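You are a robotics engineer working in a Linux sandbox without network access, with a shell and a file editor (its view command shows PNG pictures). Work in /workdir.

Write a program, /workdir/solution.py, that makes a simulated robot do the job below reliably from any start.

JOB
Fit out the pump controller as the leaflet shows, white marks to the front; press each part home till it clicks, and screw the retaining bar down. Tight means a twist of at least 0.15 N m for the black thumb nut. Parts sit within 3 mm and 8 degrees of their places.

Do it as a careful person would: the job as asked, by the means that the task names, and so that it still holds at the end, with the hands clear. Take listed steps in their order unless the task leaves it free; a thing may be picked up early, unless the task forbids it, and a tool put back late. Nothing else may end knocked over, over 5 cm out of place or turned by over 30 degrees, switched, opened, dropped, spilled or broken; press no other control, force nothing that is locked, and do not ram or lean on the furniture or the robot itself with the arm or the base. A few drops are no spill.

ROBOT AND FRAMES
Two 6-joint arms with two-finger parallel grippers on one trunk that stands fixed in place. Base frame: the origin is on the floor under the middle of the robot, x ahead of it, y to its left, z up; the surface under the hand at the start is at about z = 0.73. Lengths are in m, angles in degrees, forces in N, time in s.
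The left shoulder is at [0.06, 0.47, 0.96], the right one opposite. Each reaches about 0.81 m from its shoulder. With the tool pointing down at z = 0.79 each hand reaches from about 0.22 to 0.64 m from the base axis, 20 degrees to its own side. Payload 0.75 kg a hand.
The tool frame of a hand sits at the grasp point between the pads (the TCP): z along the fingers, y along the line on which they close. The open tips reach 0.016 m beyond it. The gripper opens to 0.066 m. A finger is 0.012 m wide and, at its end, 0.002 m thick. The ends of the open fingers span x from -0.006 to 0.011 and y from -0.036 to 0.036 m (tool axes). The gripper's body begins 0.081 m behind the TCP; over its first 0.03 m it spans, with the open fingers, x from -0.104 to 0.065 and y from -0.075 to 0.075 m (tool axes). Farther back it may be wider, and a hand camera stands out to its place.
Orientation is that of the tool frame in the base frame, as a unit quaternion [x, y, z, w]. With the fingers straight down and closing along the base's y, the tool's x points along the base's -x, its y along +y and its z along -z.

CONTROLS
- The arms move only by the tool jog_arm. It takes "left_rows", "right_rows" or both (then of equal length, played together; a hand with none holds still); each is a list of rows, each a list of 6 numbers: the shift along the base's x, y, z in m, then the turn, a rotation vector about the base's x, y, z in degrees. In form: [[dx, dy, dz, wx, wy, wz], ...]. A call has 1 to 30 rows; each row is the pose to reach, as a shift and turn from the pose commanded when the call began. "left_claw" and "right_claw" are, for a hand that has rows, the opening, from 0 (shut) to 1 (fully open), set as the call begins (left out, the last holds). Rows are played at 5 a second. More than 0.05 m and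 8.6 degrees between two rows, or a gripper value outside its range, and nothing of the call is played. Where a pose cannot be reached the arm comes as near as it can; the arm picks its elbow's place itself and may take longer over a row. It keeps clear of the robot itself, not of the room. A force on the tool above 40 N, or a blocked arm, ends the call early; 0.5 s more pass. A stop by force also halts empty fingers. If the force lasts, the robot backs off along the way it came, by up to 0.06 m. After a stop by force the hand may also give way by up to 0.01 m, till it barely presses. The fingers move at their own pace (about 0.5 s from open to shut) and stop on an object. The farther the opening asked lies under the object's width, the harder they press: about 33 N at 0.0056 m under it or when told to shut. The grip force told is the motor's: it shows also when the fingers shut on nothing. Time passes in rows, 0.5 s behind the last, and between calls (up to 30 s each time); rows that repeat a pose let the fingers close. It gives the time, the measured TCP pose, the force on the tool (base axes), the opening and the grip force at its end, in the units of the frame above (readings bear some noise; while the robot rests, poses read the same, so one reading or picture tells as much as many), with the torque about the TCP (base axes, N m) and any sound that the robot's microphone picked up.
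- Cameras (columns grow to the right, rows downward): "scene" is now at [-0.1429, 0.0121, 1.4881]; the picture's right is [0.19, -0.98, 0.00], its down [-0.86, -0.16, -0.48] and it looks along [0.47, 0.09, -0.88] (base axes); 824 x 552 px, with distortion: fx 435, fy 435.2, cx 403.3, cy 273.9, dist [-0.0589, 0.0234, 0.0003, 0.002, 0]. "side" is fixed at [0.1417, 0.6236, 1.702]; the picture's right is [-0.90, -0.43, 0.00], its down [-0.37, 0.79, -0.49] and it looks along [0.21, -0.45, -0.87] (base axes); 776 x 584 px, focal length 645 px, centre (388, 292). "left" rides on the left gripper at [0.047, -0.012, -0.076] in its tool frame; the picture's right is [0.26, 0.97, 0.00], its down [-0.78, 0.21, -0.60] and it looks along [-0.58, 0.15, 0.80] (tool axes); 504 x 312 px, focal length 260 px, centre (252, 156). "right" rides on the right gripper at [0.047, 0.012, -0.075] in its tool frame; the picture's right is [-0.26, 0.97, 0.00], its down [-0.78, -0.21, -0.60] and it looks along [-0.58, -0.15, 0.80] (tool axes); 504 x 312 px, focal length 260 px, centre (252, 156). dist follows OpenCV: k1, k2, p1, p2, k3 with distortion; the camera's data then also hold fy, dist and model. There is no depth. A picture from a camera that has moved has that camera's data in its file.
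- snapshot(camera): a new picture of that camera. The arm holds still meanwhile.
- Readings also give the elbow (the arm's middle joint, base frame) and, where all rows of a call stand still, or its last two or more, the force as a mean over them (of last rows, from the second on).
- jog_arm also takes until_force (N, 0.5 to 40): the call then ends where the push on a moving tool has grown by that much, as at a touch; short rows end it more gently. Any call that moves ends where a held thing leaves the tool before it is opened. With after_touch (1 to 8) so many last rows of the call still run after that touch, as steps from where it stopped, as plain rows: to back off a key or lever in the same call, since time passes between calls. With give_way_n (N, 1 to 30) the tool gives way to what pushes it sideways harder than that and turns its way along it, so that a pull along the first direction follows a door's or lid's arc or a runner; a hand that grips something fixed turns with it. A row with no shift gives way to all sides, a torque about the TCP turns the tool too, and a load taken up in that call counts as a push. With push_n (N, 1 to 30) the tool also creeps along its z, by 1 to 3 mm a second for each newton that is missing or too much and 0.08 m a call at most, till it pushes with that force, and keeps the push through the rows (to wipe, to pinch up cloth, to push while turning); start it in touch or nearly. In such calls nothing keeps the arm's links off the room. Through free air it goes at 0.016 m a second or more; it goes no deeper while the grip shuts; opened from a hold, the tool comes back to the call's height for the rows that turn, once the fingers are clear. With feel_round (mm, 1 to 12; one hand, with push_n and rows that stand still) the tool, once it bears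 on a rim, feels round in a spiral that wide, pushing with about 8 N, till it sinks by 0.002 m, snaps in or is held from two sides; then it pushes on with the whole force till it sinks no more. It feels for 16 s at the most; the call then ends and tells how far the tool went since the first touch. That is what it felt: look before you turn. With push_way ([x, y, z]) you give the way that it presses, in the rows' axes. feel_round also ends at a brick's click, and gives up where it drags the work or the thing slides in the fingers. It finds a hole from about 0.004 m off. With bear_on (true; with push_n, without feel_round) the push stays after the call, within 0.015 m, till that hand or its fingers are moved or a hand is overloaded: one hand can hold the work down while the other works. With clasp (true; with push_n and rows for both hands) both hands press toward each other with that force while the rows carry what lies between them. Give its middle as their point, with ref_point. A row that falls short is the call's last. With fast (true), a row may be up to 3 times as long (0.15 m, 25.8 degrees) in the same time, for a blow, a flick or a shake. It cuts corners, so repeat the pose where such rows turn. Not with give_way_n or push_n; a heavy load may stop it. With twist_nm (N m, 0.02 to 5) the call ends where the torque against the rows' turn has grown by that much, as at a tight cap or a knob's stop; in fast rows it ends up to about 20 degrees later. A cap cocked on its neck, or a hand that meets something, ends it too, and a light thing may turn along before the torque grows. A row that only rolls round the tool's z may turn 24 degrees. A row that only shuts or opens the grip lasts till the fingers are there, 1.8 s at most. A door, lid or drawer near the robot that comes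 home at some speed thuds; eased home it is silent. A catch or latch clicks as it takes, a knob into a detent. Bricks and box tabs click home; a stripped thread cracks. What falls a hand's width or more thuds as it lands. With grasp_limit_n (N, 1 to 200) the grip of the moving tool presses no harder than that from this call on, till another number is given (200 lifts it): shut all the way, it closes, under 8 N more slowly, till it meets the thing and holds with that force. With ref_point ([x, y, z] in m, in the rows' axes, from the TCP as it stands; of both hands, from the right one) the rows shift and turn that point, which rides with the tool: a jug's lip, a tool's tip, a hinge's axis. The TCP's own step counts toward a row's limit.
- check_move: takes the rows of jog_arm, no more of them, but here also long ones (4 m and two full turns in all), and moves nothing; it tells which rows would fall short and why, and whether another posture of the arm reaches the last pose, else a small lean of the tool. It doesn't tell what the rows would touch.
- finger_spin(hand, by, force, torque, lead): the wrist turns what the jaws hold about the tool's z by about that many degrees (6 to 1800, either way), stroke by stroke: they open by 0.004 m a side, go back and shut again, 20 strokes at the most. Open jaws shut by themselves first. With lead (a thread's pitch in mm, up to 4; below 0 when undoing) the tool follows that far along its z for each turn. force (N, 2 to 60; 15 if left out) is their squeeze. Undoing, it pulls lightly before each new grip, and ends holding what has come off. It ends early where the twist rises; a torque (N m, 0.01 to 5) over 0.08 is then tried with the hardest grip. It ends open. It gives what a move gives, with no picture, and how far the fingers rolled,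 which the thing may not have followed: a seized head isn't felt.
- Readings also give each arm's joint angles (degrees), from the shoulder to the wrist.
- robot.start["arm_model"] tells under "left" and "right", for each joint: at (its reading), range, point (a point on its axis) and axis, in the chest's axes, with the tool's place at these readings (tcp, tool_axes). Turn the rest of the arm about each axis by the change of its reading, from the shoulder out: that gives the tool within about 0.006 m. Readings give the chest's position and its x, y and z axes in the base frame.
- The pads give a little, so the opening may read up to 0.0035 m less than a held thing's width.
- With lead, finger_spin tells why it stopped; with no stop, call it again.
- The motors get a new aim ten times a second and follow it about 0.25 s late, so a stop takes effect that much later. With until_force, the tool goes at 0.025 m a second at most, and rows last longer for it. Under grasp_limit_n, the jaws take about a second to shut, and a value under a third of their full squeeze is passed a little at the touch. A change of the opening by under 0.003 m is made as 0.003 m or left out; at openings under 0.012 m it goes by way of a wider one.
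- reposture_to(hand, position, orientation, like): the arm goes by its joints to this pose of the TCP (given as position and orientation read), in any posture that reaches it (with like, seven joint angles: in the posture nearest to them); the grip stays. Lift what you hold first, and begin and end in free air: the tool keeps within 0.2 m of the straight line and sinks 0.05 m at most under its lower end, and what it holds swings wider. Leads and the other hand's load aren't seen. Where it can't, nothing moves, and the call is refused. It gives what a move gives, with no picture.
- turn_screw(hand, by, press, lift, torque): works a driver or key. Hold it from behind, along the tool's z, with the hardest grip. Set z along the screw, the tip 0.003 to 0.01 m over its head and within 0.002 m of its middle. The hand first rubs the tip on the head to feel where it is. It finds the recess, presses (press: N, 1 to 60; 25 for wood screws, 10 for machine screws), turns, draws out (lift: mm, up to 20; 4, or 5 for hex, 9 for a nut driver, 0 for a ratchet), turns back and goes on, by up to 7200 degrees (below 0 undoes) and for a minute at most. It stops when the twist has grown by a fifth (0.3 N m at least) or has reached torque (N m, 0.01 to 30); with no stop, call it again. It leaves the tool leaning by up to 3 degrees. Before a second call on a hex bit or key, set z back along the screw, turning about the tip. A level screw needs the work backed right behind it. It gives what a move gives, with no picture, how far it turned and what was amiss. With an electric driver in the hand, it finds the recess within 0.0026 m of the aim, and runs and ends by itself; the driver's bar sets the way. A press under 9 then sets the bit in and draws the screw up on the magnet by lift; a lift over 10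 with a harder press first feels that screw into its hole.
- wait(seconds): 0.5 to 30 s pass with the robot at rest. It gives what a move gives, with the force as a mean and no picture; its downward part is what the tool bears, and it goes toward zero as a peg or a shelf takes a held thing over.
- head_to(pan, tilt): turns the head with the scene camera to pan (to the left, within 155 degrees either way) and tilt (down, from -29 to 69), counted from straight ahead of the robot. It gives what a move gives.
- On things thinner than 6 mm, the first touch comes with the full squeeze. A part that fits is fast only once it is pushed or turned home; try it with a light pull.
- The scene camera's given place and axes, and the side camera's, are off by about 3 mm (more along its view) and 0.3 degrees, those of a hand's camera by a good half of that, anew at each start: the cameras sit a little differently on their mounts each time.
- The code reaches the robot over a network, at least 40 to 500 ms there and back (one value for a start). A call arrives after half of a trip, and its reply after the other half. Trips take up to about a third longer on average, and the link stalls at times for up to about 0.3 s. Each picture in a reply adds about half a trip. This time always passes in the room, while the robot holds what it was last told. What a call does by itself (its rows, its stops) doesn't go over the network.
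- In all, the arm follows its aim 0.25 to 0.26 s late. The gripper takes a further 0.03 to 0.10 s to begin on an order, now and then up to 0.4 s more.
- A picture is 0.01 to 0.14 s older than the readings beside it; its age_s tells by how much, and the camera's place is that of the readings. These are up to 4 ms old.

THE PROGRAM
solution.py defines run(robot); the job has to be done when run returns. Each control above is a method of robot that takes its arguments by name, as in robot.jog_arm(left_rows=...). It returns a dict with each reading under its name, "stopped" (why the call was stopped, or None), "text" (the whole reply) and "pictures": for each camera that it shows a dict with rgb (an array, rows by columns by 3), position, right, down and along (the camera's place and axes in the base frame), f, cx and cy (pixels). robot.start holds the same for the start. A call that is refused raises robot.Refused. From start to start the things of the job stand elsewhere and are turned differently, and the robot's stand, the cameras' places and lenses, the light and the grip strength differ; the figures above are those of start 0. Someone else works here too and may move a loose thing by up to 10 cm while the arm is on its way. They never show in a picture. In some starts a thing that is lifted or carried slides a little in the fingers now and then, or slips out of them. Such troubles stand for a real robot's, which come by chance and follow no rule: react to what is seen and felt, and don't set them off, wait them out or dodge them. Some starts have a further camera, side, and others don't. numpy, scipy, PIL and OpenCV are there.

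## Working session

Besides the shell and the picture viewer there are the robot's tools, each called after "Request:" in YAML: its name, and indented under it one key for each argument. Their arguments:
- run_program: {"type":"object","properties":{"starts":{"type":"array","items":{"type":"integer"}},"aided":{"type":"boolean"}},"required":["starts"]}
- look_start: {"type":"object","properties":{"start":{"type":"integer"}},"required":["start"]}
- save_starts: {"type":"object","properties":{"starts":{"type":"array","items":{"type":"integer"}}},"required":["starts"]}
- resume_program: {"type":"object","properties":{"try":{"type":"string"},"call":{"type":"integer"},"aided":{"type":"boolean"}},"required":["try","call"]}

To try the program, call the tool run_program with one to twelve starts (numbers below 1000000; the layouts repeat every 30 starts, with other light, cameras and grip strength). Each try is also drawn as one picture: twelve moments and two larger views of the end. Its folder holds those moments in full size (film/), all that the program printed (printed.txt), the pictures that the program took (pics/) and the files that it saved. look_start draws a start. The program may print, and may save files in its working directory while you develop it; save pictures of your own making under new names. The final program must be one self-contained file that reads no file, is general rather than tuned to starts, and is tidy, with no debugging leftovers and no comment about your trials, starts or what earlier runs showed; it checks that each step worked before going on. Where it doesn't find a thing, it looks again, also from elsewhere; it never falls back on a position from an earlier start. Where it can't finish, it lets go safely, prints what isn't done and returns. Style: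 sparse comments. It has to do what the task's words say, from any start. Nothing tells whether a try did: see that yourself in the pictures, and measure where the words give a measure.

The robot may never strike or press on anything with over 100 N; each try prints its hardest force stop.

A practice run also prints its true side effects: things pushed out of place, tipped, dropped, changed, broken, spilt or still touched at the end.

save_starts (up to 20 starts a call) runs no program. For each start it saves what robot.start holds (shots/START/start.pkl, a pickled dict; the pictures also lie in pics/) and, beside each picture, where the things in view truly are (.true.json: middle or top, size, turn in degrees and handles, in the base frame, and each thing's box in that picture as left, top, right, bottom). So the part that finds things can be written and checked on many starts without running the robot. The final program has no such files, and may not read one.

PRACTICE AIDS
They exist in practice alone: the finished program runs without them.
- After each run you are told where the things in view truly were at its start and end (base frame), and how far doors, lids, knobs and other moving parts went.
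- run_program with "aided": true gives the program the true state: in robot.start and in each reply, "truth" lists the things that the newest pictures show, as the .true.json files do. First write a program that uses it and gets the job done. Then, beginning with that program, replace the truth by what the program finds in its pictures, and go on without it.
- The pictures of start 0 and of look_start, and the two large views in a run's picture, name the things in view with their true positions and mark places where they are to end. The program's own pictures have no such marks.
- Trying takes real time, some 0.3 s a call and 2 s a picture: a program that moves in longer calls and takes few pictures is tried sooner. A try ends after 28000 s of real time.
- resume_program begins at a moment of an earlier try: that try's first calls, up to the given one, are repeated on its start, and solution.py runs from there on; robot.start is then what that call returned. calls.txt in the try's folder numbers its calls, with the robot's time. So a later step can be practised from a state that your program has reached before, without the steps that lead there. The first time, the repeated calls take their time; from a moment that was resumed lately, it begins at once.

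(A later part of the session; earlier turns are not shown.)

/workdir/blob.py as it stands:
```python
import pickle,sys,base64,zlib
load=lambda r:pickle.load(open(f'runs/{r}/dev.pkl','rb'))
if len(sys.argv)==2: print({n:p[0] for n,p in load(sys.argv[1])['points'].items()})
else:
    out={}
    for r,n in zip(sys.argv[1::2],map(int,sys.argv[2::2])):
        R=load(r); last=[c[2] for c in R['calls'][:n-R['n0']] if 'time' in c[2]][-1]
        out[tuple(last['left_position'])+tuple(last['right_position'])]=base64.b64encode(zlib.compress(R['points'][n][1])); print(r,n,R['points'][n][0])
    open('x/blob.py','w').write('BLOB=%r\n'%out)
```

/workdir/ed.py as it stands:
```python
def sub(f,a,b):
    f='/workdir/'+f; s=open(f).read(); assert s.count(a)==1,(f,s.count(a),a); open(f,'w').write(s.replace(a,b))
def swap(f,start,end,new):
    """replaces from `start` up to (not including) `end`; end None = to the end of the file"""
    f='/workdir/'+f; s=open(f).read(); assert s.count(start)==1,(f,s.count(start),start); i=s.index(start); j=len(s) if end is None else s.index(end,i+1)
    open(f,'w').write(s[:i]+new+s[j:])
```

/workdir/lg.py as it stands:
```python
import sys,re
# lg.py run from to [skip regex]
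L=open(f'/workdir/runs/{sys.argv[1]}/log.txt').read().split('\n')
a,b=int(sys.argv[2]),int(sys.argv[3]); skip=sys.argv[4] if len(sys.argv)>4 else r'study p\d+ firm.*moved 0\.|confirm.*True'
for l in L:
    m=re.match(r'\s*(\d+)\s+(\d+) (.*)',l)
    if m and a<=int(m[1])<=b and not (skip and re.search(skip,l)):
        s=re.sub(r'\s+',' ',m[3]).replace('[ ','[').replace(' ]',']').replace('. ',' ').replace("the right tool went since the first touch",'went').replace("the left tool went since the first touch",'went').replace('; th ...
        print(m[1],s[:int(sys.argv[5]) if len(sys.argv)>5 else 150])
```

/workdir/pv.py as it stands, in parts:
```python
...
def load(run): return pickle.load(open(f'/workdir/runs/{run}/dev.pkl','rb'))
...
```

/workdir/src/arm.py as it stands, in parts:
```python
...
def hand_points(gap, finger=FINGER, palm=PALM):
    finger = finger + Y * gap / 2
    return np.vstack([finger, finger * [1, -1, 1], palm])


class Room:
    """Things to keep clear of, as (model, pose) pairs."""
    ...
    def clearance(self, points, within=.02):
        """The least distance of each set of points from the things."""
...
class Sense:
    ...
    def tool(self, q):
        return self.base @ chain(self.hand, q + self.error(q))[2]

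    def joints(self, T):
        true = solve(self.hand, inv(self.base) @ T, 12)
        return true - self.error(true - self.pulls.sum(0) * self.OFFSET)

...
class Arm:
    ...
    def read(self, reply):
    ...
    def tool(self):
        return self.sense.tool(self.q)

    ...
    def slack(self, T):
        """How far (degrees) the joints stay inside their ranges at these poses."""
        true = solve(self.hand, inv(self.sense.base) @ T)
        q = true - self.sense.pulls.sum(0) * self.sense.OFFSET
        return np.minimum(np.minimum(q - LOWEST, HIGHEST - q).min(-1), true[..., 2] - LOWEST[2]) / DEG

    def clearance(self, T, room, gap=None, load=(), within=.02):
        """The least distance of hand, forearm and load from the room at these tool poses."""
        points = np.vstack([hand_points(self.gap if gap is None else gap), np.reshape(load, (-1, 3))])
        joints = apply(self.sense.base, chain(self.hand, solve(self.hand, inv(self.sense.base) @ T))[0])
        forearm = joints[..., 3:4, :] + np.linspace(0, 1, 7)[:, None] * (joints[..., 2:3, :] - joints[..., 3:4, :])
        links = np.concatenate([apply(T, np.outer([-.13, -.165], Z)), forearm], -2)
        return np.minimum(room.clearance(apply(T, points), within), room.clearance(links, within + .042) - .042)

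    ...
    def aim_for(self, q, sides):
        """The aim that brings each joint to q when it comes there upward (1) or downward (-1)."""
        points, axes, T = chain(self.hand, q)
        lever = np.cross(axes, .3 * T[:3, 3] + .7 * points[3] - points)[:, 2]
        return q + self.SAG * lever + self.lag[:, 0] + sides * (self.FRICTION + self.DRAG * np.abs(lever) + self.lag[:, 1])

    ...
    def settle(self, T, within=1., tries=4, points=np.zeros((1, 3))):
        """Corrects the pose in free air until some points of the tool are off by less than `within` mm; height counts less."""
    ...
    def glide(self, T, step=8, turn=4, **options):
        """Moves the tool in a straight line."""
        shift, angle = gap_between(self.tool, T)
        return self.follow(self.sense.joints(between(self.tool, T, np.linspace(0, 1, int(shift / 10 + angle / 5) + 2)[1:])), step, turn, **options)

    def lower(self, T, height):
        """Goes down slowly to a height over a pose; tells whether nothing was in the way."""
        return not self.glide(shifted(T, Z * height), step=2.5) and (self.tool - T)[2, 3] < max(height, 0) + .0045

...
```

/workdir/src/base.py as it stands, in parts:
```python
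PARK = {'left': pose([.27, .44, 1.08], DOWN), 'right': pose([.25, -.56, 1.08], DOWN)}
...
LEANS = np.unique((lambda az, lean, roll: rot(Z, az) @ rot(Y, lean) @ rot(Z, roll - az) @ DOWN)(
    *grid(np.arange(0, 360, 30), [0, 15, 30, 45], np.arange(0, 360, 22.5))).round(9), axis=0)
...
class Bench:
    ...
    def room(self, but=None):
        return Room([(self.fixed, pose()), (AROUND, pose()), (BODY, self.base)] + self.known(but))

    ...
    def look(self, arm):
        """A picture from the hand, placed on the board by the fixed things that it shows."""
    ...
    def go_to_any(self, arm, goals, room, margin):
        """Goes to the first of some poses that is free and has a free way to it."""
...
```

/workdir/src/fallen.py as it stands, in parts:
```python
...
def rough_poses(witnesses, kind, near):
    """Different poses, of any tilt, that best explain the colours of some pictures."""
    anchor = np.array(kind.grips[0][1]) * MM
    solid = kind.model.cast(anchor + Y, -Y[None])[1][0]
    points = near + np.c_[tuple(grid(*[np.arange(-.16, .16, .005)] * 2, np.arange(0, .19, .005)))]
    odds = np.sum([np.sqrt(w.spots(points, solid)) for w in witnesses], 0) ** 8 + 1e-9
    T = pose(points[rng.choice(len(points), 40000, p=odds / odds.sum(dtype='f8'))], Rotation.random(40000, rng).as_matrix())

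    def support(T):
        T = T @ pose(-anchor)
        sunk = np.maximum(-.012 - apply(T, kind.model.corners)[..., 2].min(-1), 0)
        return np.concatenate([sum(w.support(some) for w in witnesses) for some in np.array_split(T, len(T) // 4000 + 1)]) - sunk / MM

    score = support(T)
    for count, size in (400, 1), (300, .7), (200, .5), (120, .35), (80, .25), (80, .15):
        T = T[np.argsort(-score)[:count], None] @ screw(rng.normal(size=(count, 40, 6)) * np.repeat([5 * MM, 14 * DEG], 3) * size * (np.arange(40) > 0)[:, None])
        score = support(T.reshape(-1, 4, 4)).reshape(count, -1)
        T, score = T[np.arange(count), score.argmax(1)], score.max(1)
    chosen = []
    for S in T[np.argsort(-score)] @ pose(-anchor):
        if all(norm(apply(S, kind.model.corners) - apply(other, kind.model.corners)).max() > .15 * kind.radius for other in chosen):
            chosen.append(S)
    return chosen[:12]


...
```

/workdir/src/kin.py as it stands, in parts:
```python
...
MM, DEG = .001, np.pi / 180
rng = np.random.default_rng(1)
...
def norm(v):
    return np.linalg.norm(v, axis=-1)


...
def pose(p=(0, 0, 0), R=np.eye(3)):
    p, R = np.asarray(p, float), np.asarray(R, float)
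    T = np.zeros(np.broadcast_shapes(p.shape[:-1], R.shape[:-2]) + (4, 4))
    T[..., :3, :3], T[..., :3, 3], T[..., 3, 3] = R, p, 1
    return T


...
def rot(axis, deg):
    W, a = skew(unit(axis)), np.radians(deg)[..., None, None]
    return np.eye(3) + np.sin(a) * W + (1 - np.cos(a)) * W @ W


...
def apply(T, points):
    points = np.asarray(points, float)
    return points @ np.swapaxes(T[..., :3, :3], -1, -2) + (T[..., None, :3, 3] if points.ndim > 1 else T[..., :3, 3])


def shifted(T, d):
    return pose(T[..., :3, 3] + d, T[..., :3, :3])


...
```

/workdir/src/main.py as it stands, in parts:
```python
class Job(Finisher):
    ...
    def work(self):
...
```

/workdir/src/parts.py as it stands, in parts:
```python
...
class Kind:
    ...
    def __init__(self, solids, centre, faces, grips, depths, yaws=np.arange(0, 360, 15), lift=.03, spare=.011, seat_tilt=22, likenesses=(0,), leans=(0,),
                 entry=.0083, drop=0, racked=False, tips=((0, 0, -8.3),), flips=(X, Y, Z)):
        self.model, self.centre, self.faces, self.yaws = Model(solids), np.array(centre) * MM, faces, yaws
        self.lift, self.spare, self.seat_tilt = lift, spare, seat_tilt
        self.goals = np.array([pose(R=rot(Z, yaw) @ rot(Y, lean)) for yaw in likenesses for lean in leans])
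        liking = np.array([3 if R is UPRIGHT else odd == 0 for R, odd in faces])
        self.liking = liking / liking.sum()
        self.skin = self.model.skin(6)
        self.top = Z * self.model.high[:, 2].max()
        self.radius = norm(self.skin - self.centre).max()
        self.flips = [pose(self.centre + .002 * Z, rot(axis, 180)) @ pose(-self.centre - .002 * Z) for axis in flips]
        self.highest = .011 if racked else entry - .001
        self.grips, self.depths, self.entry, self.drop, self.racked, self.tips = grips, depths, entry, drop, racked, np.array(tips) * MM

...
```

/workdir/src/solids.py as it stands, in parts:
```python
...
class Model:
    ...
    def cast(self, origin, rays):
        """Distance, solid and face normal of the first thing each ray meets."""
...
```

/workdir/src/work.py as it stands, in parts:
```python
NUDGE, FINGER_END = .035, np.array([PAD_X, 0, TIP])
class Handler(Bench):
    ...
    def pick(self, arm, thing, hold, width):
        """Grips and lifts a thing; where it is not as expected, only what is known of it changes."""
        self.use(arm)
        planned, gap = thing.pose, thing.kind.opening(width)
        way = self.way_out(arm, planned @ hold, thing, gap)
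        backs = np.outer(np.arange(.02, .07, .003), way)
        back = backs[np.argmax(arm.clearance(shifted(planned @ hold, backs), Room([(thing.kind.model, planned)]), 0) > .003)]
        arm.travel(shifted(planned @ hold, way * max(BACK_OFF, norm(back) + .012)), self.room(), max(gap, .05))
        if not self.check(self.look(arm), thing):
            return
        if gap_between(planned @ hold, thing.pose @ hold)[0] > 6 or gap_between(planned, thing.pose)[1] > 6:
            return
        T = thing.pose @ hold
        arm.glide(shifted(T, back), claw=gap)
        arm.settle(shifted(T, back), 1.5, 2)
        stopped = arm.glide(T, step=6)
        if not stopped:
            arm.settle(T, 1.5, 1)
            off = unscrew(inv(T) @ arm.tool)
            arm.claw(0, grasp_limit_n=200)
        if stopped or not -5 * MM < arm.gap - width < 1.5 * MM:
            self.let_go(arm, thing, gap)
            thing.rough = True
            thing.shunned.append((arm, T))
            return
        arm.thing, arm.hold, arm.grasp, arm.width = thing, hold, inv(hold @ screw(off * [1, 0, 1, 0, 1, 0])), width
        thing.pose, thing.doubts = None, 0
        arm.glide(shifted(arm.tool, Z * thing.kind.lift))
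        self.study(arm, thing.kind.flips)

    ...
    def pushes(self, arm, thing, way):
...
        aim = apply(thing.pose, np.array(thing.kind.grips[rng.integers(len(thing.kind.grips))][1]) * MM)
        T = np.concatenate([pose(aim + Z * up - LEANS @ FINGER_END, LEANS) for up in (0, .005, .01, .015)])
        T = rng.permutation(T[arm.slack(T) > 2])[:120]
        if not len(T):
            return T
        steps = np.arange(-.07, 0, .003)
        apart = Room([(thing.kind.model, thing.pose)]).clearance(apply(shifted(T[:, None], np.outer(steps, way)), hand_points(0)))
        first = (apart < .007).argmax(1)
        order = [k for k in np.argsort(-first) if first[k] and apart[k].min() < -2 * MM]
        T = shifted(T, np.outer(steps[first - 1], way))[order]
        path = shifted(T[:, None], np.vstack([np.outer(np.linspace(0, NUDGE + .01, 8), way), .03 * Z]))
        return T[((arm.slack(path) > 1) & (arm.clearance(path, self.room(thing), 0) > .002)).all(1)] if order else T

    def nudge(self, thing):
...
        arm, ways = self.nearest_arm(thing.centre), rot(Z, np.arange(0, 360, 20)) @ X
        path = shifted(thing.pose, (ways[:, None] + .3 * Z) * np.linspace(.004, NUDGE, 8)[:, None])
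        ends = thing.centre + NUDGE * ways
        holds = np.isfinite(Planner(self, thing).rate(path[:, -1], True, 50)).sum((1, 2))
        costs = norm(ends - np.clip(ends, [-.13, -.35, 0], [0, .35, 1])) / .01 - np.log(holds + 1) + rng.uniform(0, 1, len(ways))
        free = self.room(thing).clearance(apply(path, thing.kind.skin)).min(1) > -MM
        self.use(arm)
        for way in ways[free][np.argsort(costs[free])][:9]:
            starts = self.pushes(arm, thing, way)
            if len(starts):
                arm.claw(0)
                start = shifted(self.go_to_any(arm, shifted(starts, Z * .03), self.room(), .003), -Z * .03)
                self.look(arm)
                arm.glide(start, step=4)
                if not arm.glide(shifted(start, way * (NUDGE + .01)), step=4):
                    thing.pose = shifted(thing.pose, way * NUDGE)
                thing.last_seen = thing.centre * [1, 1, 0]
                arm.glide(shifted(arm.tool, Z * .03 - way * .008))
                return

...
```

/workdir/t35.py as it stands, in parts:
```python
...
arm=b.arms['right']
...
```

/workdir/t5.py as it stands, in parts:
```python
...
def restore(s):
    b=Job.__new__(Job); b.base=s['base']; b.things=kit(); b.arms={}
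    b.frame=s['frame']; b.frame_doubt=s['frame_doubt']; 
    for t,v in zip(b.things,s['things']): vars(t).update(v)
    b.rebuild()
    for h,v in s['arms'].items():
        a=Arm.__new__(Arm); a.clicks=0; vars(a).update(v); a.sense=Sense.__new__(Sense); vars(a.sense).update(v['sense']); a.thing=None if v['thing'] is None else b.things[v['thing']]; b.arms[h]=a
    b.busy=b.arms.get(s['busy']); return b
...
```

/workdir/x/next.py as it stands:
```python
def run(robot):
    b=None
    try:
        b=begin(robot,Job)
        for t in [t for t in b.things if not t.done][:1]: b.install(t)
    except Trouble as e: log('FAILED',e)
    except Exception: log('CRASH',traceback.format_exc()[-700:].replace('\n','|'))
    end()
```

Request:
resume_program:
  try: "059_start120"
  call: 576

```text
start 120: the program ran to its end; ended at 1507 s after 109 calls; force stops 0; side effects: none; picture: runs/061_start120/film.png
truly, at the start (base frame, m): retaining bar middle [0.287, 0.41, 0.756], turned -90.0 degrees; red plug-in card middle [0.417, 0.364, 0.793], turned -90.0 degrees; yellow plug-in card middle [0.417, 0.499, 0.793], turned -90.0 degrees; blue plug-in card middle [0.417, 0.411, 0.793], turned 90.0 degrees; black plug-in card middle [0.417, 0.319, 0.793], turned -90.0 degrees; orange plug-in card middle [0.417, 0.454, 0.793], turned -90.0 degrees; supply module middle [0.32, -0.301, 0.76], turned -42.0 degrees; amber relay middle [0.338, -0.108, 0.75], turned 18.0 degrees; amber relay middle [0.241, -0.135, 0.75], turned -10.0 degrees; green terminal plug middle [0.292, -0.118, 0.748], turned 179.0 degrees; grey terminal plug middle [0.305, -0.164, 0.748], turned 92.0 degrees; black thumb nut middle [0.254, -0.039, 0.747], turned 102.0 degrees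; black thumb nut middle [0.263, 0.069, 0.747], turned 46.0 degrees; controller frame middle [0.392, 0.1, 0.807], turned -90.0 degrees; controller kit board middle [0.362, 0.1, 0.745], turned -90.0 degrees; controller leaflet middle [0.707, 0.328, 0.863], turned -90.0 degrees
truly, at the end (base frame, m): retaining bar middle [0.431, 0.164, 0.859], turned 90.0 degrees; red plug-in card middle [0.391, 0.228, 0.819], turned -90.0 degrees; yellow plug-in card middle [0.391, 0.196, 0.819], turned -90.0 degrees; blue plug-in card middle [0.391, 0.164, 0.819], turned -90.0 degrees; black plug-in card middle [0.391, 0.132, 0.819], turned -90.0 degrees; orange plug-in card middle [0.391, 0.1, 0.819], turned -90.0 degrees; supply module middle [0.42, 0.021, 0.798], turned -90.0 degrees; amber relay middle [0.444, -0.041, 0.788], turned -90.0 degrees; amber relay middle [0.392, -0.042, 0.787], turned -90.0 degrees; green terminal plug middle [0.337, 0.025, 0.779], turned -90.0 degrees; grey terminal plug middle [0.337, -0.034, 0.779], turned -90.0 degrees; black thumb nut middle [0.43, 0.073, 0.87], turned 26.0 degrees; black thumb nut middle [0.43, 0.257, 0.87], turned 8.0 degrees; controller frame middle [0.392, 0.101, 0.807], turned -90.0 degrees; controller kit board middle [0.362, 0.1, 0.745], turned -90.0 degrees; controller leaflet middle [0.707, 0.328, 0.863], turned -90.0 degrees
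685 calls 515 s
```

```bash
cd /workdir && export OMP_NUM_THREADS=1 && cat > t36.py <<'E'
from t5 import *
R=load(sys.argv[1]); b=restore(pickle.loads(R['points'][max(R['points'])][1])); arm=b.arms['right']
for k,(n,a,r) in enumerate(R['calls']):
    if int(sys.argv[2])<=k+R['n0']+1<=int(sys.argv[3]) and 'right_position' in r:
        arm.read(r); print(k+R['n0']+1,n,len(a.get('right_rows',[])),np.round(apply(arm.tool,FINGER_END)/MM),arm.tool[:3,2].round(2),arm.force,r['stopped'],'out of reach' in r['text'],round(arm.gap/MM))
E
python t36.py 060_start123 288 296; python t36.py 060_start123 308 316; python pv.py 2 1.3 0 060_start123 0 7 14 21
```

```text
289 jog_arm 1 [-339. -556.  340.] [-0.02  0.01 -1.  ] [ 3.5 -2.5  2.1] None False 0
290 jog_arm 20 [ 192. -427.   78.] [ 0.72  0.02 -0.69] [-15.   -0.9   2.8] None False 0
292 jog_arm 12 [ 193. -430.   48.] [ 0.72  0.02 -0.69] [-14.9  -0.1   2.2] None False 0
293 jog_arm 14 [ 151. -415.   50.] [ 0.72  0.02 -0.69] [14.2  1.5 -5.9] None False 0
294 jog_arm 5 [ 163. -416.   96.] [ 0.74  0.03 -0.67] [-0.8  0.9 -4.8] None False 0
295 jog_arm 5 [ 166. -413.  141.] [ 0.75  0.05 -0.66] [ 0.5  0.5 -5.4] None False 0
296 jog_arm 19 [-339. -554.  339.] [-0.01  0.01 -1.  ] [ 5.7 -2.8  3.4] None False 0
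309 jog_arm 1 [  41. -346.  204.] [ 0.35 -0.63 -0.69] [0.3 1.2 1.4] None False 0
310 jog_arm 15 [ 176. -422.   86.] [ 0.6   0.34 -0.73] [ 1.9 -0.9  4.2] None False 0
312 jog_arm 12 [ 177. -420.   55.] [ 0.59  0.34 -0.73] [ 1.2 -0.1  1.9] None False 0
313 jog_arm 14 [ 136. -403.   59.] [ 0.6   0.35 -0.72] [15.3 -1.  -5. ] None False 0
314 jog_arm 5 [ 147. -406.  104.] [ 0.58  0.35 -0.74] [-1.3 -0.2 -5.2] None False 0
315 jog_arm 5 [ 151. -407.  148.] [ 0.57  0.34 -0.75] [ 1.4  0.2 -5.3] None False 0
316 jog_arm 18 [-338. -555.  340.] [-0.02  0.01 -1.  ] [ 6.3 -0.7  3.8] None False 0
```

View /workdir/v/a.png

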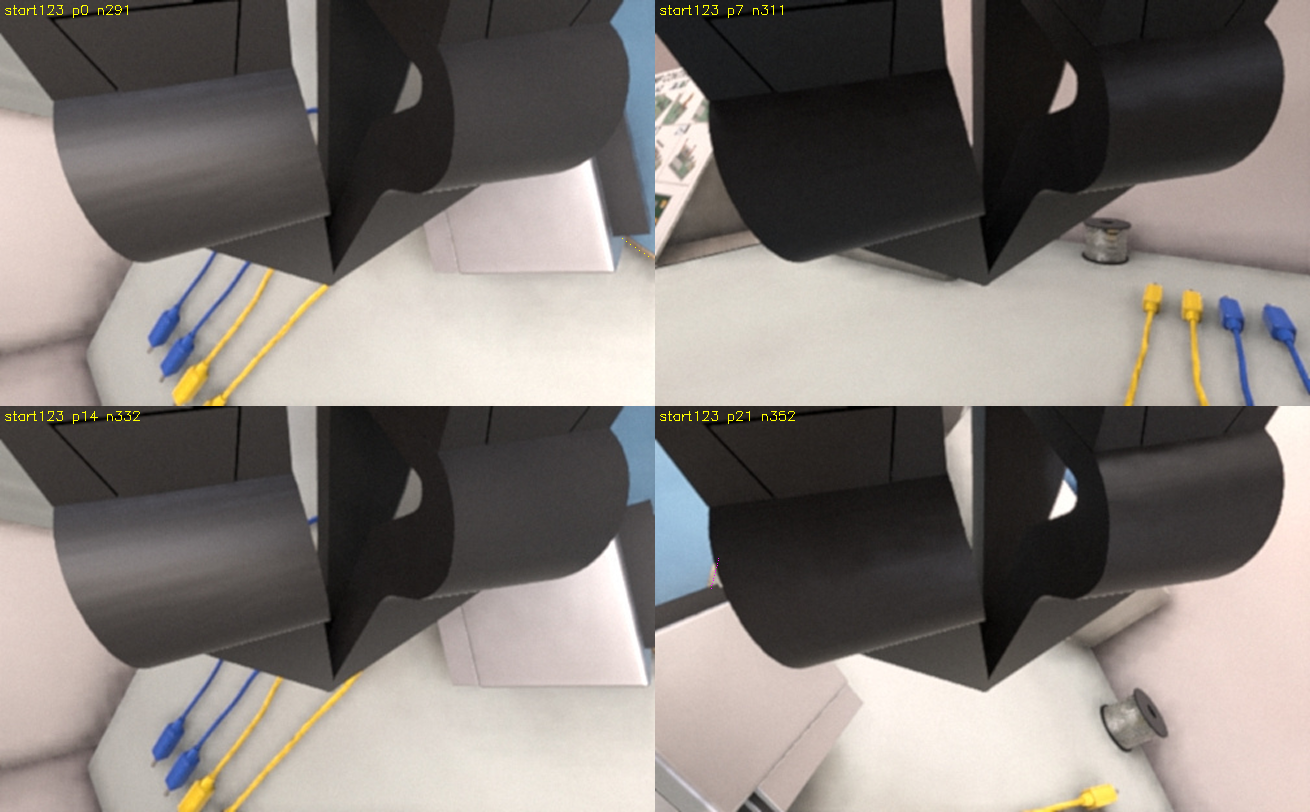

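```bash
cd /workdir && export OMP_NUM_THREADS=1 && python - <<'E'
from ed import *
swap('src/work.py',"        aim = apply(thing.pose, np.array(thing.kind.grips","    def nudge(self, thing):","""        aims = apply(thing.pose, thing.kind.anchor) + np.outer([0, .004, .008, .012], Z)
        T = np.concatenate([pose(aim - LEANS @ FINGER_END, LEANS) for aim in aims])
        T = rng.permutation(T[arm.slack(T) > 2])[:150]
        if not len(T):
            return T
        steps = np.outer(np.arange(-.07, 0, .003), way)
        apart = Room([(thing.kind.model, thing.pose)]).clearance(apply(shifted(T[:, None], steps), hand_points(0)))
        starts = shifted(T, steps[(apart < .007).argmax(1) - 1])
        path = shifted(starts[:, None], np.vstack([np.outer(np.linspace(0, NUDGE + .01, 8), way), .03 * Z]))
        free = ((arm.slack(path) > 1) & (arm.clearance(path, self.room(thing), 0) > .002)).all(1)
        starts = starts[free & (apart[:, 0] > .007) & (apart.min(1) < -2.5 * MM)]
        return starts[np.argsort(apply(starts, FINGER_END) @ (3 * Z - way))]

""")
sub('src/work.py',"""                self.look(arm)
                arm.glide(start, step=4)
""","""                arm.glide(start, step=4)
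""")
sub('src/parts.py',"""        self.highest = .011""","""        self.anchor = np.array(grips[0][1]) * MM
        self.highest = .011""")
sub('src/fallen.py',"""    anchor = np.array(kind.grips[0][1]) * MM
    solid = kind.model.cast(anchor + Y""","""    solid = kind.model.cast(kind.anchor + Y""")
s=open('src/fallen.py').read().replace('pose(-anchor)','pose(-kind.anchor)'); open('src/fallen.py','w').write(s)
E
sed -n '/def pushes/,/def release/p' src/work.py; grep -n anchor src/*.py; python t35.py | tail -9; python blob.py 059_start123 288 && python build.py x/dev.py x/blob.py x/next.py
```

```text
    def pushes(self, arm, thing, way):
        """Tool poses just before a thing from which the shut fingers can push it one way."""
        aims = apply(thing.pose, thing.kind.anchor) + np.outer([0, .004, .008, .012], Z)
        T = np.concatenate([pose(aim - LEANS @ FINGER_END, LEANS) for aim in aims])
        T = rng.permutation(T[arm.slack(T) > 2])[:150]
        if not len(T):
            return T
        steps = np.outer(np.arange(-.07, 0, .003), way)
        apart = Room([(thing.kind.model, thing.pose)]).clearance(apply(shifted(T[:, None], steps), hand_points(0)))
        starts = shifted(T, steps[(apart < .007).argmax(1) - 1])
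        path = shifted(starts[:, None], np.vstack([np.outer(np.linspace(0, NUDGE + .01, 8), way), .03 * Z]))
        free = ((arm.slack(path) > 1) & (arm.clearance(path, self.room(thing), 0) > .002)).all(1)
        starts = starts[free & (apart[:, 0] > .007) & (apart.min(1) < -2.5 * MM)]
        return starts[np.argsort(apply(starts, FINGER_END) @ (3 * Z - way))]

    def nudge(self, thing):
        """Pushes a thing that cannot be gripped where it lies towards a better place."""
        arm, ways = self.nearest_arm(thing.centre), rot(Z, np.arange(0, 360, 20)) @ X
        path = shifted(thing.pose, (ways[:, None] + .3 * Z) * np.linspace(.004, NUDGE, 8)[:, None])
        ends = thing.centre + NUDGE * ways
        holds = np.isfinite(Planner(self, thing).rate(path[:, -1], True, 50)).sum((1, 2))
        costs = norm(ends - np.clip(ends, [-.13, -.35, 0], [0, .35, 1])) / .01 - np.log(holds + 1) + rng.uniform(0, 1, len(ways))
        free = self.room(thing).clearance(apply(path, thing.kind.skin)).min(1) > -MM
        self.use(arm)
        for way in ways[free][np.argsort(costs[free])][:9]:
            starts = self.pushes(arm, thing, way)
            if len(starts):
                arm.claw(0)
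                start = shifted(self.go_to_any(arm, shifted(starts, Z * .03), self.room(), .003), -Z * .03)
                arm.glide(start, step=4)
                if not arm.glide(shifted(start, way * (NUDGE + .01)), step=4):
                    thing.pose = shifted(thing.pose, way * NUDGE)
                thing.last_seen = thing.centre * [1, 1, 0]
                arm.glide(shifted(arm.tool, Z * .03 - way * .008))
                return

    def release(self, arm, thing, gap, distance):
src/fallen.py:33:    solid = kind.model.cast(kind.anchor + Y, -Y[None])[1][0]
src/fallen.py:39:        T = T @ pose(-kind.anchor)
src/fallen.py:49:    for S in T[np.argsort(-score)] @ pose(-kind.anchor):
src/parts.py:21:        self.anchor = np.array(grips[0][1]) * MM
src/work.py:88:        aims = apply(thing.pose, thing.kind.anchor) + np.outer([0, .004, .008, .012], Z)
[0. 1. 0.] 149 0.8s [[142.0, -463.0, 19.0], [142.0, -463.0, 19.0]] [45. 45.]
[-0.5    0.866  0.   ] 35 0.8s [[176.0, -472.0, 19.0], [170.0, -462.0, 23.0]] [45. 45.]
[-0.866  0.5    0.   ] 2 0.8s [[193.0, -443.0, 31.0], [195.0, -444.0, 31.0]] [45. 45.]
[-1.  0.  0.] 0 0.8s [] []
[-0.866 -0.5    0.   ] 0 0.8s [] []
[-0.5   -0.866  0.   ] 19 1.0s [[176.0, -356.0, 23.0], [176.0, -356.0, 23.0]] [45. 45.]
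[-0. -1.  0.] 123 0.9s [[142.0, -362.0, 19.0], [142.0, -359.0, 19.0]] [45. 45.]
[  0   0   0   0   0   0  17  45  98 136 132 108  55  13   0   0   0   0]
[-7. -5.  1.  1.  1.  1.  1.  1.  1.  0.  1.  1.  1.  1.  1.  1.  1. -5.]
059_start123 288 end
2297 lines
```

Request:
resume_program:
  try: "059_start123"
  call: 288

```text
start 123: the program ran to its end; ended at 995 s after 83 calls; force stops 0; side effects: none; picture: runs/062_start123/film.png
truly, at the start (base frame, m): retaining bar middle [0.487, 0.31, 0.756], turned -90.0 degrees; red plug-in card middle [0.617, 0.264, 0.793], turned -90.0 degrees; yellow plug-in card middle [0.617, 0.399, 0.793], turned -90.0 degrees; blue plug-in card middle [0.617, 0.311, 0.793], turned 90.0 degrees; black plug-in card middle [0.617, 0.219, 0.793], turned -90.0 degrees; orange plug-in card middle [0.617, 0.354, 0.793], turned -90.0 degrees; supply module middle [0.679, -0.38, 0.772], turned -64.0 degrees; amber relay middle [0.619, -0.247, 0.75], turned -77.0 degrees; amber relay middle [0.549, -0.248, 0.75], turned 151.0 degrees; green terminal plug middle [0.478, -0.088, 0.748], turned 125.0 degrees; grey terminal plug middle [0.439, -0.289, 0.748], turned -85.0 degrees; black thumb nut middle [0.505, -0.318, 0.747], turned -95.0 degrees; black thumb nut middle [0.564, -0.35, 0.747], turned -34.0 degrees; controller kit board middle [0.562, 0.0, 0.745], turned -90.0 degrees; controller frame middle [0.592, 0.0, 0.807], turned -90.0 degrees
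truly, at the end (base frame, m): retaining bar middle [0.487, 0.31, 0.756], turned -90.0 degrees; red plug-in card middle [0.617, 0.263, 0.793], turned -90.0 degrees; yellow plug-in card middle [0.617, 0.398, 0.793], turned -90.0 degrees; blue plug-in card middle [0.617, 0.312, 0.793], turned 90.0 degrees; black plug-in card middle [0.617, 0.218, 0.793], turned -90.0 degrees; orange plug-in card middle [0.617, 0.353, 0.793], turned -90.0 degrees; supply module middle [0.732, -0.411, 0.759], turned -180.0 degrees; amber relay middle [0.644, -0.142, 0.788], turned -91.0 degrees; amber relay middle [0.592, -0.142, 0.789], turned -90.0 degrees; green terminal plug middle [0.537, -0.075, 0.779], turned -90.0 degrees; grey terminal plug middle [0.537, -0.135, 0.779], turned -90.0 degrees; black thumb nut middle [0.505, -0.318, 0.747], turned -95.0 degrees; black thumb nut middle [0.564, -0.35, 0.747], turned -34.0 degrees; yellow measuring lead middle [0.862, -0.472, 0.732]; blue measuring lead middle [0.861, -0.525, 0.732]; yellow test plug middle [0.992, -0.458, 0.736], turned -90.0 degrees
371 calls 389 s
```

```bash
cd /workdir; python lg.py 062_start123 288 420 'frame' | cut -c1-200 | head -60
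```

```text
294 BACK OFF no way was found to bring the supply module to its place
299  confirm p1 supply module False 0.21 0.50 0.46 [105.2 -390.7 30.9] up [-0 0 -1.]
307 COMB p5 supply module 0.93 [115 -391 0.] [141.9 -413.2 18.5] up [-0.16 0.97 -0.17]
313 BACK OFF no way was found to bring the supply module to its place
318  confirm p7 supply module False 0.20 0.52 0.46 [103.9 -393.9 30.7] up [-0 -0 -1.]
326 COMB p11 supply module 0.87 [115 -391 0.] [142.8 -413.2 20.1] up [-0.11 0.99 -0.13]
332 BACK OFF no way was found to bring the supply module to its place
337  confirm p13 supply module False 0.22 0.51 0.47 [105.2 -390.2 30.8] up [-0 0.01 -1.]
345 COMB p17 supply module 0.94 [116 -391 0.] [141.9 -413.2 18.9] up [-0.15 0.97 -0.17]
352 BACK OFF no way was found to bring the supply module to its place
357  confirm p19 supply module False 0.20 0.52 0.46 [104.2 -393.8 30.7] up [0 -0 -1.]
365 COMB p23 supply module 0.89 [115 -391 0.] [142.3 -412.9 19.] up [-0.13 0.97 -0.2]
371 FAILED no way was found to bring the supply module to its place
371 ## point end
```

```bash
cd /workdir && export OMP_NUM_THREADS=1; python t36.py 062_start123 288 296; python t36.py 062_start123 308 314; python t36.py 062_start123 327 333; python - <<'E'
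from t5 import *
R=load('062_start123')
for k in (3,4): print(R['calls'][k][2]['text'][:900])
E
```

```text
289 jog_arm 1 [-339. -556.  339.] [-0.02  0.01 -1.  ] [ 3.7 -2.6  2.1] None False 0
290 jog_arm 20 [ 197. -454.   70.] [ 0.7  -0.02 -0.72] [-16.5  -0.6   2.8] None False 0
291 jog_arm 12 [ 197. -456.   41.] [ 0.7  -0.03 -0.72] [3.2 0.7 3.1] None False 0
292 jog_arm 14 [ 164. -427.   42.] [ 0.7  -0.02 -0.71] [15.5  2.  -5.6] None False 0
293 jog_arm 5 [ 175. -432.   88.] [ 0.7  -0.05 -0.72] [-0.3 -0.2 -5.3] None False 0
294 jog_arm 5 [ 179. -434.  133.] [ 0.69 -0.08 -0.72] [-0.1  0.4 -5.5] None False 0
295 jog_arm 19 [-339. -554.  339.] [-0.02  0.01 -1.  ] [ 4.8 -0.9  2.3] None False 0
308 jog_arm 1 [  48. -335.  204.] [ 0.35 -0.64 -0.69] [-3.9 -2.   0.4] None False 0
309 jog_arm 23 [ 195. -456.   74.] [ 0.7   0.02 -0.71] [2.6 0.8 1.8] None False 0
310 jog_arm 13 [ 195. -454.   44.] [ 0.7   0.03 -0.71] [ 3.9 -0.4  3. ] None False 0
311 jog_arm 13 [ 161. -425.   46.] [ 0.7   0.03 -0.71] [16.5  1.4 -5.6] None False 0
312 jog_arm 5 [ 171. -430.   91.] [ 0.7   0.05 -0.71] [-0.2  0.7 -5. ] None False 0
313 jog_arm 5 [ 175. -427.  136.] [ 0.69  0.07 -0.72] [ 5.   0.3 -5.7] None False 0
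314 jog_arm 18 [-339. -555.  340.] [-0.02  0.01 -1.  ] [ 6.3 -2.   3.3] None False 0
327 jog_arm 1 [  47. -335.  204.] [ 0.34 -0.63 -0.69] [-4.  -2.  -1.4] None False 0
328 jog_arm 9 [ 193. -458.   77.] [ 0.7  -0.03 -0.72] [2.7 0.2 2.1] None False 0
329 jog_arm 13 [ 193. -454.   46.] [ 0.7  -0.03 -0.71] [3.5 0.1 2.6] None False 0
330 jog_arm 14 [ 160. -423.   48.] [ 0.7  -0.02 -0.71] [15.7  2.1 -4.8] None False 0
331 jog_arm 5 [ 170. -428.   93.] [ 0.7  -0.05 -0.72] [ 4.7  1.2 -5.8] None False 0
332 jog_arm 5 [ 174. -428.  138.] [ 0.69 -0.08 -0.72] [ 0.3  0.5 -4.7] None False 0
333 jog_arm 19 [-338. -555.  340.] [-0.01  0.   -1.  ] [ 6.3 -1.7  2.7] None False 0
time: 691.6
left_position: [0.2696, 0.44, 1.0768]
left_orientation: [0.0, 1.0, 0.002, -0.006]
left_force: [-0.5, -0.3, -0.4]
left_ft_torque: [-0.01, 0.02, -0.01]
left_finger_gap: 0.066
left_grip_force: 0.1
left_joint angles: [8.3, -27.4, 0.0, 113.0, -0.1, 95.1, 8.2]
left_elbow: [-0.0241, 0.482, 1.2539]
right_position: [0.7481, -0.4269, 0.7888]
right_orientation: [0.662, -0.655, 0.269, -0.244]
right_force: [15.5, 2.0, -5.6]
right_ft_torque: [-0.08, 0.17, -0.03]
right_finger_gap: 0.0
right_grip_force: 24.5
right_joint angles: [5.1, 58.0, 0.0, 58.3, -13.8, 21.9, -74.7]
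right_elbow: [0.345, -0.4451, 1.0691]
right joints allow a turn about the tool's z of: [250.0, -100.0]
chest position: [-0.0002, -0.0001, 0.9599]
chest axes: [[1.0, 0.0, 0.0], [0.0, 1.0, 0.0], [0.0, 0.0, 1.0]]
head pan, tilt: [8.2, 36.0]
time: 693.2
left_position: [0.2696, 0.44, 1.0768]
left_orientation: [0.0, 1.0, 0.002, -0.006]
left_force: [-0.3, -0.9, -0.5]
left_ft_torque: [0.01, -0.01, -0.02]
left_finger_gap: 0.066
left_grip_force: 0.1
left_joint angles: [8.3, -27.4, 0.0, 113.0, -0.1, 95.1, 8.2]
left_elbow: [-0.0241, 0.482, 1.2539]
right_position: [0.7581, -0.4303, 0.8345]
right_orientation: [0.661, -0.658, 0.275, -0.234]
right_force: [-0.3, -0.2, -5.3]
right_ft_torque: [-0.03, -0.18, 0.07]
right_finger_gap: 0.0
right_grip_force: 24.4
right_joint angles: [5.1, 56.1, 0.0, 52.6, -12.9, 30.1, -76.5]
right_elbow: [0.3411, -0.4449, 1.0781]
right joints allow a turn about the tool's z of: [250.0, -100.0]
chest position: [-0.0002, -0.0001, 0.9599]
chest axes: [[1.0, 0.0, 0.0], [0.0, 1.0, 0.0], [0.0, 0.0, 1.0]]
head pan, tilt: [8.2, 36.0]
```

```bash
cd /workdir && export OMP_NUM_THREADS=1 && python - <<'E'
from t5 import *
R=load('062_start123'); 
b=restore(pickle.loads(load('059_start123')['points'][288][1])); arm=b.arms['right']
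for k in (1,2,3):
    arm.read(R['calls'][k][2]); print(np.round(apply(arm.tool,FINGER_END)/MM), np.round(apply(arm.sense.tool(arm.aim_for(arm.q,0)),FINGER_END)/MM), np.round(arm.lag.T/DEG,2).tolist())
th=b.things[4]; way=rot(Z,140)@X
T=b.pushes(arm,th,way); print(np.round(apply(T,FINGER_END)/MM), th.centre)
print(np.round(apply(arm.sense.tool(arm.sense.joints(T)),FINGER_END)/MM))
E
```

```text
[ 197. -454.   70.] [ 203. -454.   95.] [[0.01, -0.2, 0.14, -0.01, -0.09, 0.12], [0.11, 0.12, -0.0, 0.05, -0.03, 0.07]]
[ 197. -456.   41.] [ 205. -455.   67.] [[0.01, -0.2, 0.14, -0.01, -0.09, 0.12], [0.11, 0.12, -0.0, 0.05, -0.03, 0.07]]
[ 164. -427.   42.] [ 172. -426.   65.] [[0.01, -0.2, 0.14, -0.01, -0.09, 0.12], [0.11, 0.12, -0.0, 0.05, -0.03, 0.07]]
[[ 194. -457.   27.]
 [ 194. -457.   27.]
 [ 189. -453.   31.]
 [ 189. -453.   31.]
 [ 192. -455.   31.]
 [ 194. -457.   31.]
 [ 196. -459.   31.]] [ 0.142 -0.413  0.019]
[[ 194. -457.   27.]
 [ 194. -457.   27.]
 [ 189. -453.   31.]
 [ 189. -453.   31.]
 [ 192. -455.   31.]
 [ 194. -457.   31.]
 [ 196. -459.   31.]]
```

```bash
cd /workdir && export OMP_NUM_THREADS=1 && cat > t37.py <<'E'
from t5 import *
import glob
# after each stop: replay the aim bookkeeping and compare the sag that follows with the modelled one
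for f in sorted(glob.glob('runs/05[049]_start*/dev.pkl')):
    R=pickle.load(open(f,'rb')); C=R['calls']
    for k,(n,a,r) in enumerate(C):
        if r.get('stopped') and ('left the tool' in r['stopped'] or 'force' in r['stopped'].lower() or 'blocked' in r['stopped']):
            hand='left' if 'left_rows' in a else 'right'
            p=np.array(r[hand+'_position']); out=[]; cmd=p.copy()
            for n2,a2,r2 in C[k+1:k+8]:
                if n2=='reposture_to' and a2['hand']==hand or r2.get('stopped'): break
                if hand+'_rows' in a2:
                    cmd=cmd+np.array(a2[hand+'_rows'][-1][:3]); out.append(np.round((np.array(r2[hand+'_position'])-cmd)/MM).astype(int).tolist())
            print(f.split('/')[1],k+1,r['stopped'][-34:],out[:3])
E
python t37.py
```

```text
050_start65 527 anded pose is now the measured one [[9, 4, -2], [11, 1, 12], [4, 3, 3]]
050_start65 704 anded pose is now the measured one [[0, 0, 0], [0, 19, -7], [0, 19, -7]]
050_start67 160 anded pose is now the measured one [[-2, 0, -13], [-3, -1, -11]]
050_start78 265 anded pose is now the measured one [[1, -1, 0], [1, 2, 7]]
050_start78 504 anded pose is now the measured one [[0, 0, -6], [0, 0, -6], [-1, 0, -2]]
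054_start111 284 anded pose is now the measured one [[0, 11, 12], [-1, 8, 10], [2, -3, -13]]
054_start111 539 anded pose is now the measured one [[-1, 1, -6], [-3, 4, -27], [-4, 1, -24]]
054_start71 264 anded pose is now the measured one []
054_start82 432 anded pose is now the measured one [[-1, 0, -4], [-1, 0, -4], [0, 0, -1]]
054_start84 242 anded pose is now the measured one [[3, 2, -3], [2, 1, -2], [1, 2, -1]]
054_start84 461 anded pose is now the measured one [[0, 0, -8], [0, 0, -7], [-1, 2, 0]]
054_start86 125 anded pose is now the measured one []
054_start86 126 anded pose is now the measured one []
054_start86 127 anded pose is now the measured one []
054_start93 357 anded pose is now the measured one [[4, 0, -15], [4, -1, -16], [1, -3, -10]]
059_start122 421 anded pose is now the measured one [[1, 1, -10], [1, -1, 6], [3, -6, 16]]
059_start122 492 anded pose is now the measured one [[0, 1, -11], [0, 1, -9]]
059_start122 506 anded pose is now the measured one [[-1, 1, -11], [1, 1, -9]]
059_start123 258 anded pose is now the measured one [[1, 0, -13], [1, 0, -11], [0, -2, 4]]
059_start128 183 anded pose is now the measured one [[-1, 0, 0], [0, -1, -2], [1, -2, -1]]
059_start128 411 anded pose is now the measured one [[2, 1, -6], [2, 0, 6], [5, -6, 15]]
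059_start129 215 anded pose is now the measured one [[4, -1, -7], [4, -1, -6], [4, -1, 2]]
059_start131 255 anded pose is now the measured one []
059_start131 387 anded pose is now the measured one [[2, 2, -4], [1, 0, -4], [3, 0, -12]]
```

```bash
cd /workdir && export OMP_NUM_THREADS=1 && cat > t38.py <<'E'
from t5 import *
import glob
for f in sorted(glob.glob('runs/05[049]_start*/dev.pkl')):
    R=pickle.load(open(f,'rb')); C=R['calls']; since={'left':'','right':''}; out=[]
    for k,(n,a,r) in enumerate(C):
        if 'refused' in r: continue
        for h in since:
            if n=='reposture_to' and a['hand']==h: since[h]=''
            if h+'_rows' in a:
                if r.get('stopped'): since[h]+=('T' if 'left the tool' in r['stopped'] else 'Q' if 'torque' in r['stopped'] else 'F' if 'force' in r['stopped'] else 'o')
                elif norm(np.array(r[h+'_position'])-PARK[h][:3,3])<.04 and len(a[h+'_rows'])>3: out.append('%s%+d'%(since[h],round((r[h+'_position'][2]-1.08)/MM)))
    if any(o[0].isalpha() for o in out): print(f.split('/')[1],' '.join(out))
E
python t38.py; python - <<'E'
from t5 import *
print(load('059_start123')['calls'][257][2]['stopped'])
E
```

```text
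050_start62 +0 -2 +0 +0 Q+11
050_start64 +0 -1 +3 -1 +2 Q+8 +1 Q+10
050_start65 +3 -1 +0 oo+15 Q+12
050_start67 -1 -1 +5 +4 +3 +4 +1 Q+13 +3 Q+15
050_start68 +2 +2 +0 +0 +0 +1 Q+9
050_start72 -2 +0 +0 -1 -3 Q+6 -3 Q+13
050_start73 +9 +4 +4 +7 +8 Q+12 +5 Q+18
050_start74 +2 -1 +2 +4 +3 +3 +2 +5 +3 Q+11
050_start75 +4 +5 +6 +6 +5 Q+12
050_start77 +2 +4 +1 +0 -1 +2 +1 +2 Q+9
050_start78 +5 -1 +3 +6 +3 Q+11 +3 Q+15
054_start111 +0 +6 +6 +0 +2 Q+17 +2
054_start70 +3 +3 +5 +4 +4 +1 +2 Q+16 Q+12
054_start71 +5 +11 +8 +9 Q+17 Q+20
054_start80 +1 -3 -5 -3 -4 Q+4
054_start83 +0 +5 +1 +5 +5 +2 +4 +3 +0 +1 Q+9
054_start84 +0 +2 +1 T+6 +0 T+4 T+2 T+1 -2 T+1 +0 T+1 T+1 T-2 -1 T-1 -2 T-1 T+3 T+0 -1 T+0 -1 T-1 T+1 T+3 -2 T+2 -1 T+0 T+1 T+2 -1
054_start86 +1 +5 +1 +6 +2 +3 Q+10 Q+20
054_start91 +4 +4 +6 +4 +4 Q+15 +4 +5 Q+20
054_start93 +3 +2 +6 +0 Q+18 +1
054_start96 +6 +10 +13 +11 Q+28 +9
059_start121 +4 +5 +9 +5 +8 Q+15 Q+21
059_start122 +4 +5 +5 +6 Q+15
059_start123 +2 T+14 T+14 T+13 T+14 T+14
059_start124 +3 +1 +3 +1 +0 +0 +1 +1 +0 Q+7 +0 Q+12
059_start125 +5 +3 +4 Q+13
059_start126 -1 +3 +8 +4 +4 Q+18 +0
059_start127 +1 +2 +5 +5 +4 Q+12 +5 Q+16
059_start128 -1 -1 +2 +0 +1 -1 Q+10
059_start129 -1 +2 +1 +0 Q+10
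059_start130 +6 +3 +5 +3 +3 +6 +1 Q+15 Q+15
059_start131 +6 +1 +8 +2 +7 Q+17 Q+20
stopped in row 5 (right hand): the held thing left the tool; the commanded pose is now the measured one
```

```bash
cd /workdir && python - <<'E'
from ed import *
sub('src/work.py',"""                start = shifted(self.go_to_any(arm, shifted(starts, Z * .03), self.room(), .003), -Z * .03)
                arm.glide(start, step=4)
""","""                over = self.go_to_any(arm, shifted(starts, Z * .03), self.room(), .003)
                start = shifted(over, -Z * .03)
                arm.settle(over, 0, 1)
                arm.glide(start, step=4)
                arm.settle(start, 2, 1)
""")
E
python build.py x/dev.py x/blob.py x/next.py
```

```text
2300 lines
```

Request:
resume_program:
  try: "059_start123"
  call: 288

```text
start 123: the program ran to its end; ended at 957 s after 76 calls; force stops 0; side effects: none; picture: runs/063_start123/film.png
truly, at the start (base frame, m): retaining bar middle [0.487, 0.31, 0.756], turned -90.0 degrees; red plug-in card middle [0.617, 0.264, 0.793], turned -90.0 degrees; yellow plug-in card middle [0.617, 0.399, 0.793], turned -90.0 degrees; blue plug-in card middle [0.617, 0.311, 0.793], turned 90.0 degrees; black plug-in card middle [0.617, 0.219, 0.793], turned -90.0 degrees; orange plug-in card middle [0.617, 0.354, 0.793], turned -90.0 degrees; supply module middle [0.679, -0.38, 0.772], turned -64.0 degrees; amber relay middle [0.619, -0.247, 0.75], turned -77.0 degrees; amber relay middle [0.549, -0.248, 0.75], turned 151.0 degrees; green terminal plug middle [0.478, -0.088, 0.748], turned 125.0 degrees; grey terminal plug middle [0.439, -0.289, 0.748], turned -85.0 degrees; black thumb nut middle [0.505, -0.318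, 0.747], turned -95.0 degrees; black thumb nut middle [0.564, -0.35, 0.747], turned -34.0 degrees; controller kit board middle [0.562, 0.0, 0.745], turned -90.0 degrees; controller frame middle [0.592, 0.0, 0.807], turned -90.0 degrees
truly, at the end (base frame, m): retaining bar middle [0.487, 0.31, 0.756], turned -90.0 degrees; red plug-in card middle [0.617, 0.263, 0.793], turned -90.0 degrees; yellow plug-in card middle [0.617, 0.398, 0.793], turned -90.0 degrees; blue plug-in card middle [0.617, 0.312, 0.793], turned 90.0 degrees; black plug-in card middle [0.617, 0.218, 0.793], turned -90.0 degrees; orange plug-in card middle [0.617, 0.353, 0.793], turned -90.0 degrees; supply module middle [0.74, -0.409, 0.758], turned 180.0 degrees; amber relay middle [0.644, -0.142, 0.788], turned -91.0 degrees; amber relay middle [0.592, -0.141, 0.789], turned -90.0 degrees; green terminal plug middle [0.537, -0.075, 0.779], turned -90.0 degrees; grey terminal plug middle [0.537, -0.135, 0.779], turned -90.0 degrees; black thumb nut middle [0.505, -0.318, 0.747], turned -95.0 degrees; black thumb nut middle [0.564, -0.35, 0.747], turned -34.0 degrees; yellow measuring lead middle [0.862, -0.472, 0.732]; blue measuring lead middle [0.861, -0.525, 0.732]; yellow test plug middle [0.992, -0.458, 0.736], turned -90.0 degrees
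364 calls 338 s
```

```bash
cd /workdir; python lg.py 063_start123 288 420 'frame' | cut -c1-200 | head -60
```

```text
295 BACK OFF no way was found to bring the supply module to its place
300  confirm p1 supply module True 0.51 0.86 0.92 [142.9 -413.7 21.6] up [-0.12 0.98 -0.13]
308 BACK OFF no way was found to bring the supply module to its place
313  confirm p3 supply module False 0.19 0.46 0.41 [104.1 -394.3 30.7] up [0 -0.01 -1.]
321 COMB p7 supply module 0.94 [116 -391 0.] [146.6 -413 17.4] up [-0.14 0.98 -0.15]
329 BACK OFF no way was found to bring the supply module to its place
334  confirm p9 supply module False 0.24 0.79 0.63 [148 -412.3 19.7] up [-0.01 -1 -0.01]
342 COMB p13 supply module 0.94 [120 -390 0.] [147.6 -412.4 17.3] up [-0.14 0.98 -0.14]
350 BACK OFF no way was found to bring the supply module to its place
355  confirm p15 supply module True 0.34 0.86 0.76 [149.5 -410.8 19.8] up [0.01 -1 -0.02]
355 plan supply module 1000 36.65 R w55 c12.6 50>50(-132,-354 ly) R w58 c1.0 45>45(-118,-221 up) R w40 c0.0 40>40(seat)
358  confirm p16 supply module True 0.54 0.83 0.96 [147.3 -411.2 19.7] up [-0.14 0.98 -0.13]
358 picked False 65.80 0.10
364 FAILED no way was found to bring the supply module to its place
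364 ## point end
```

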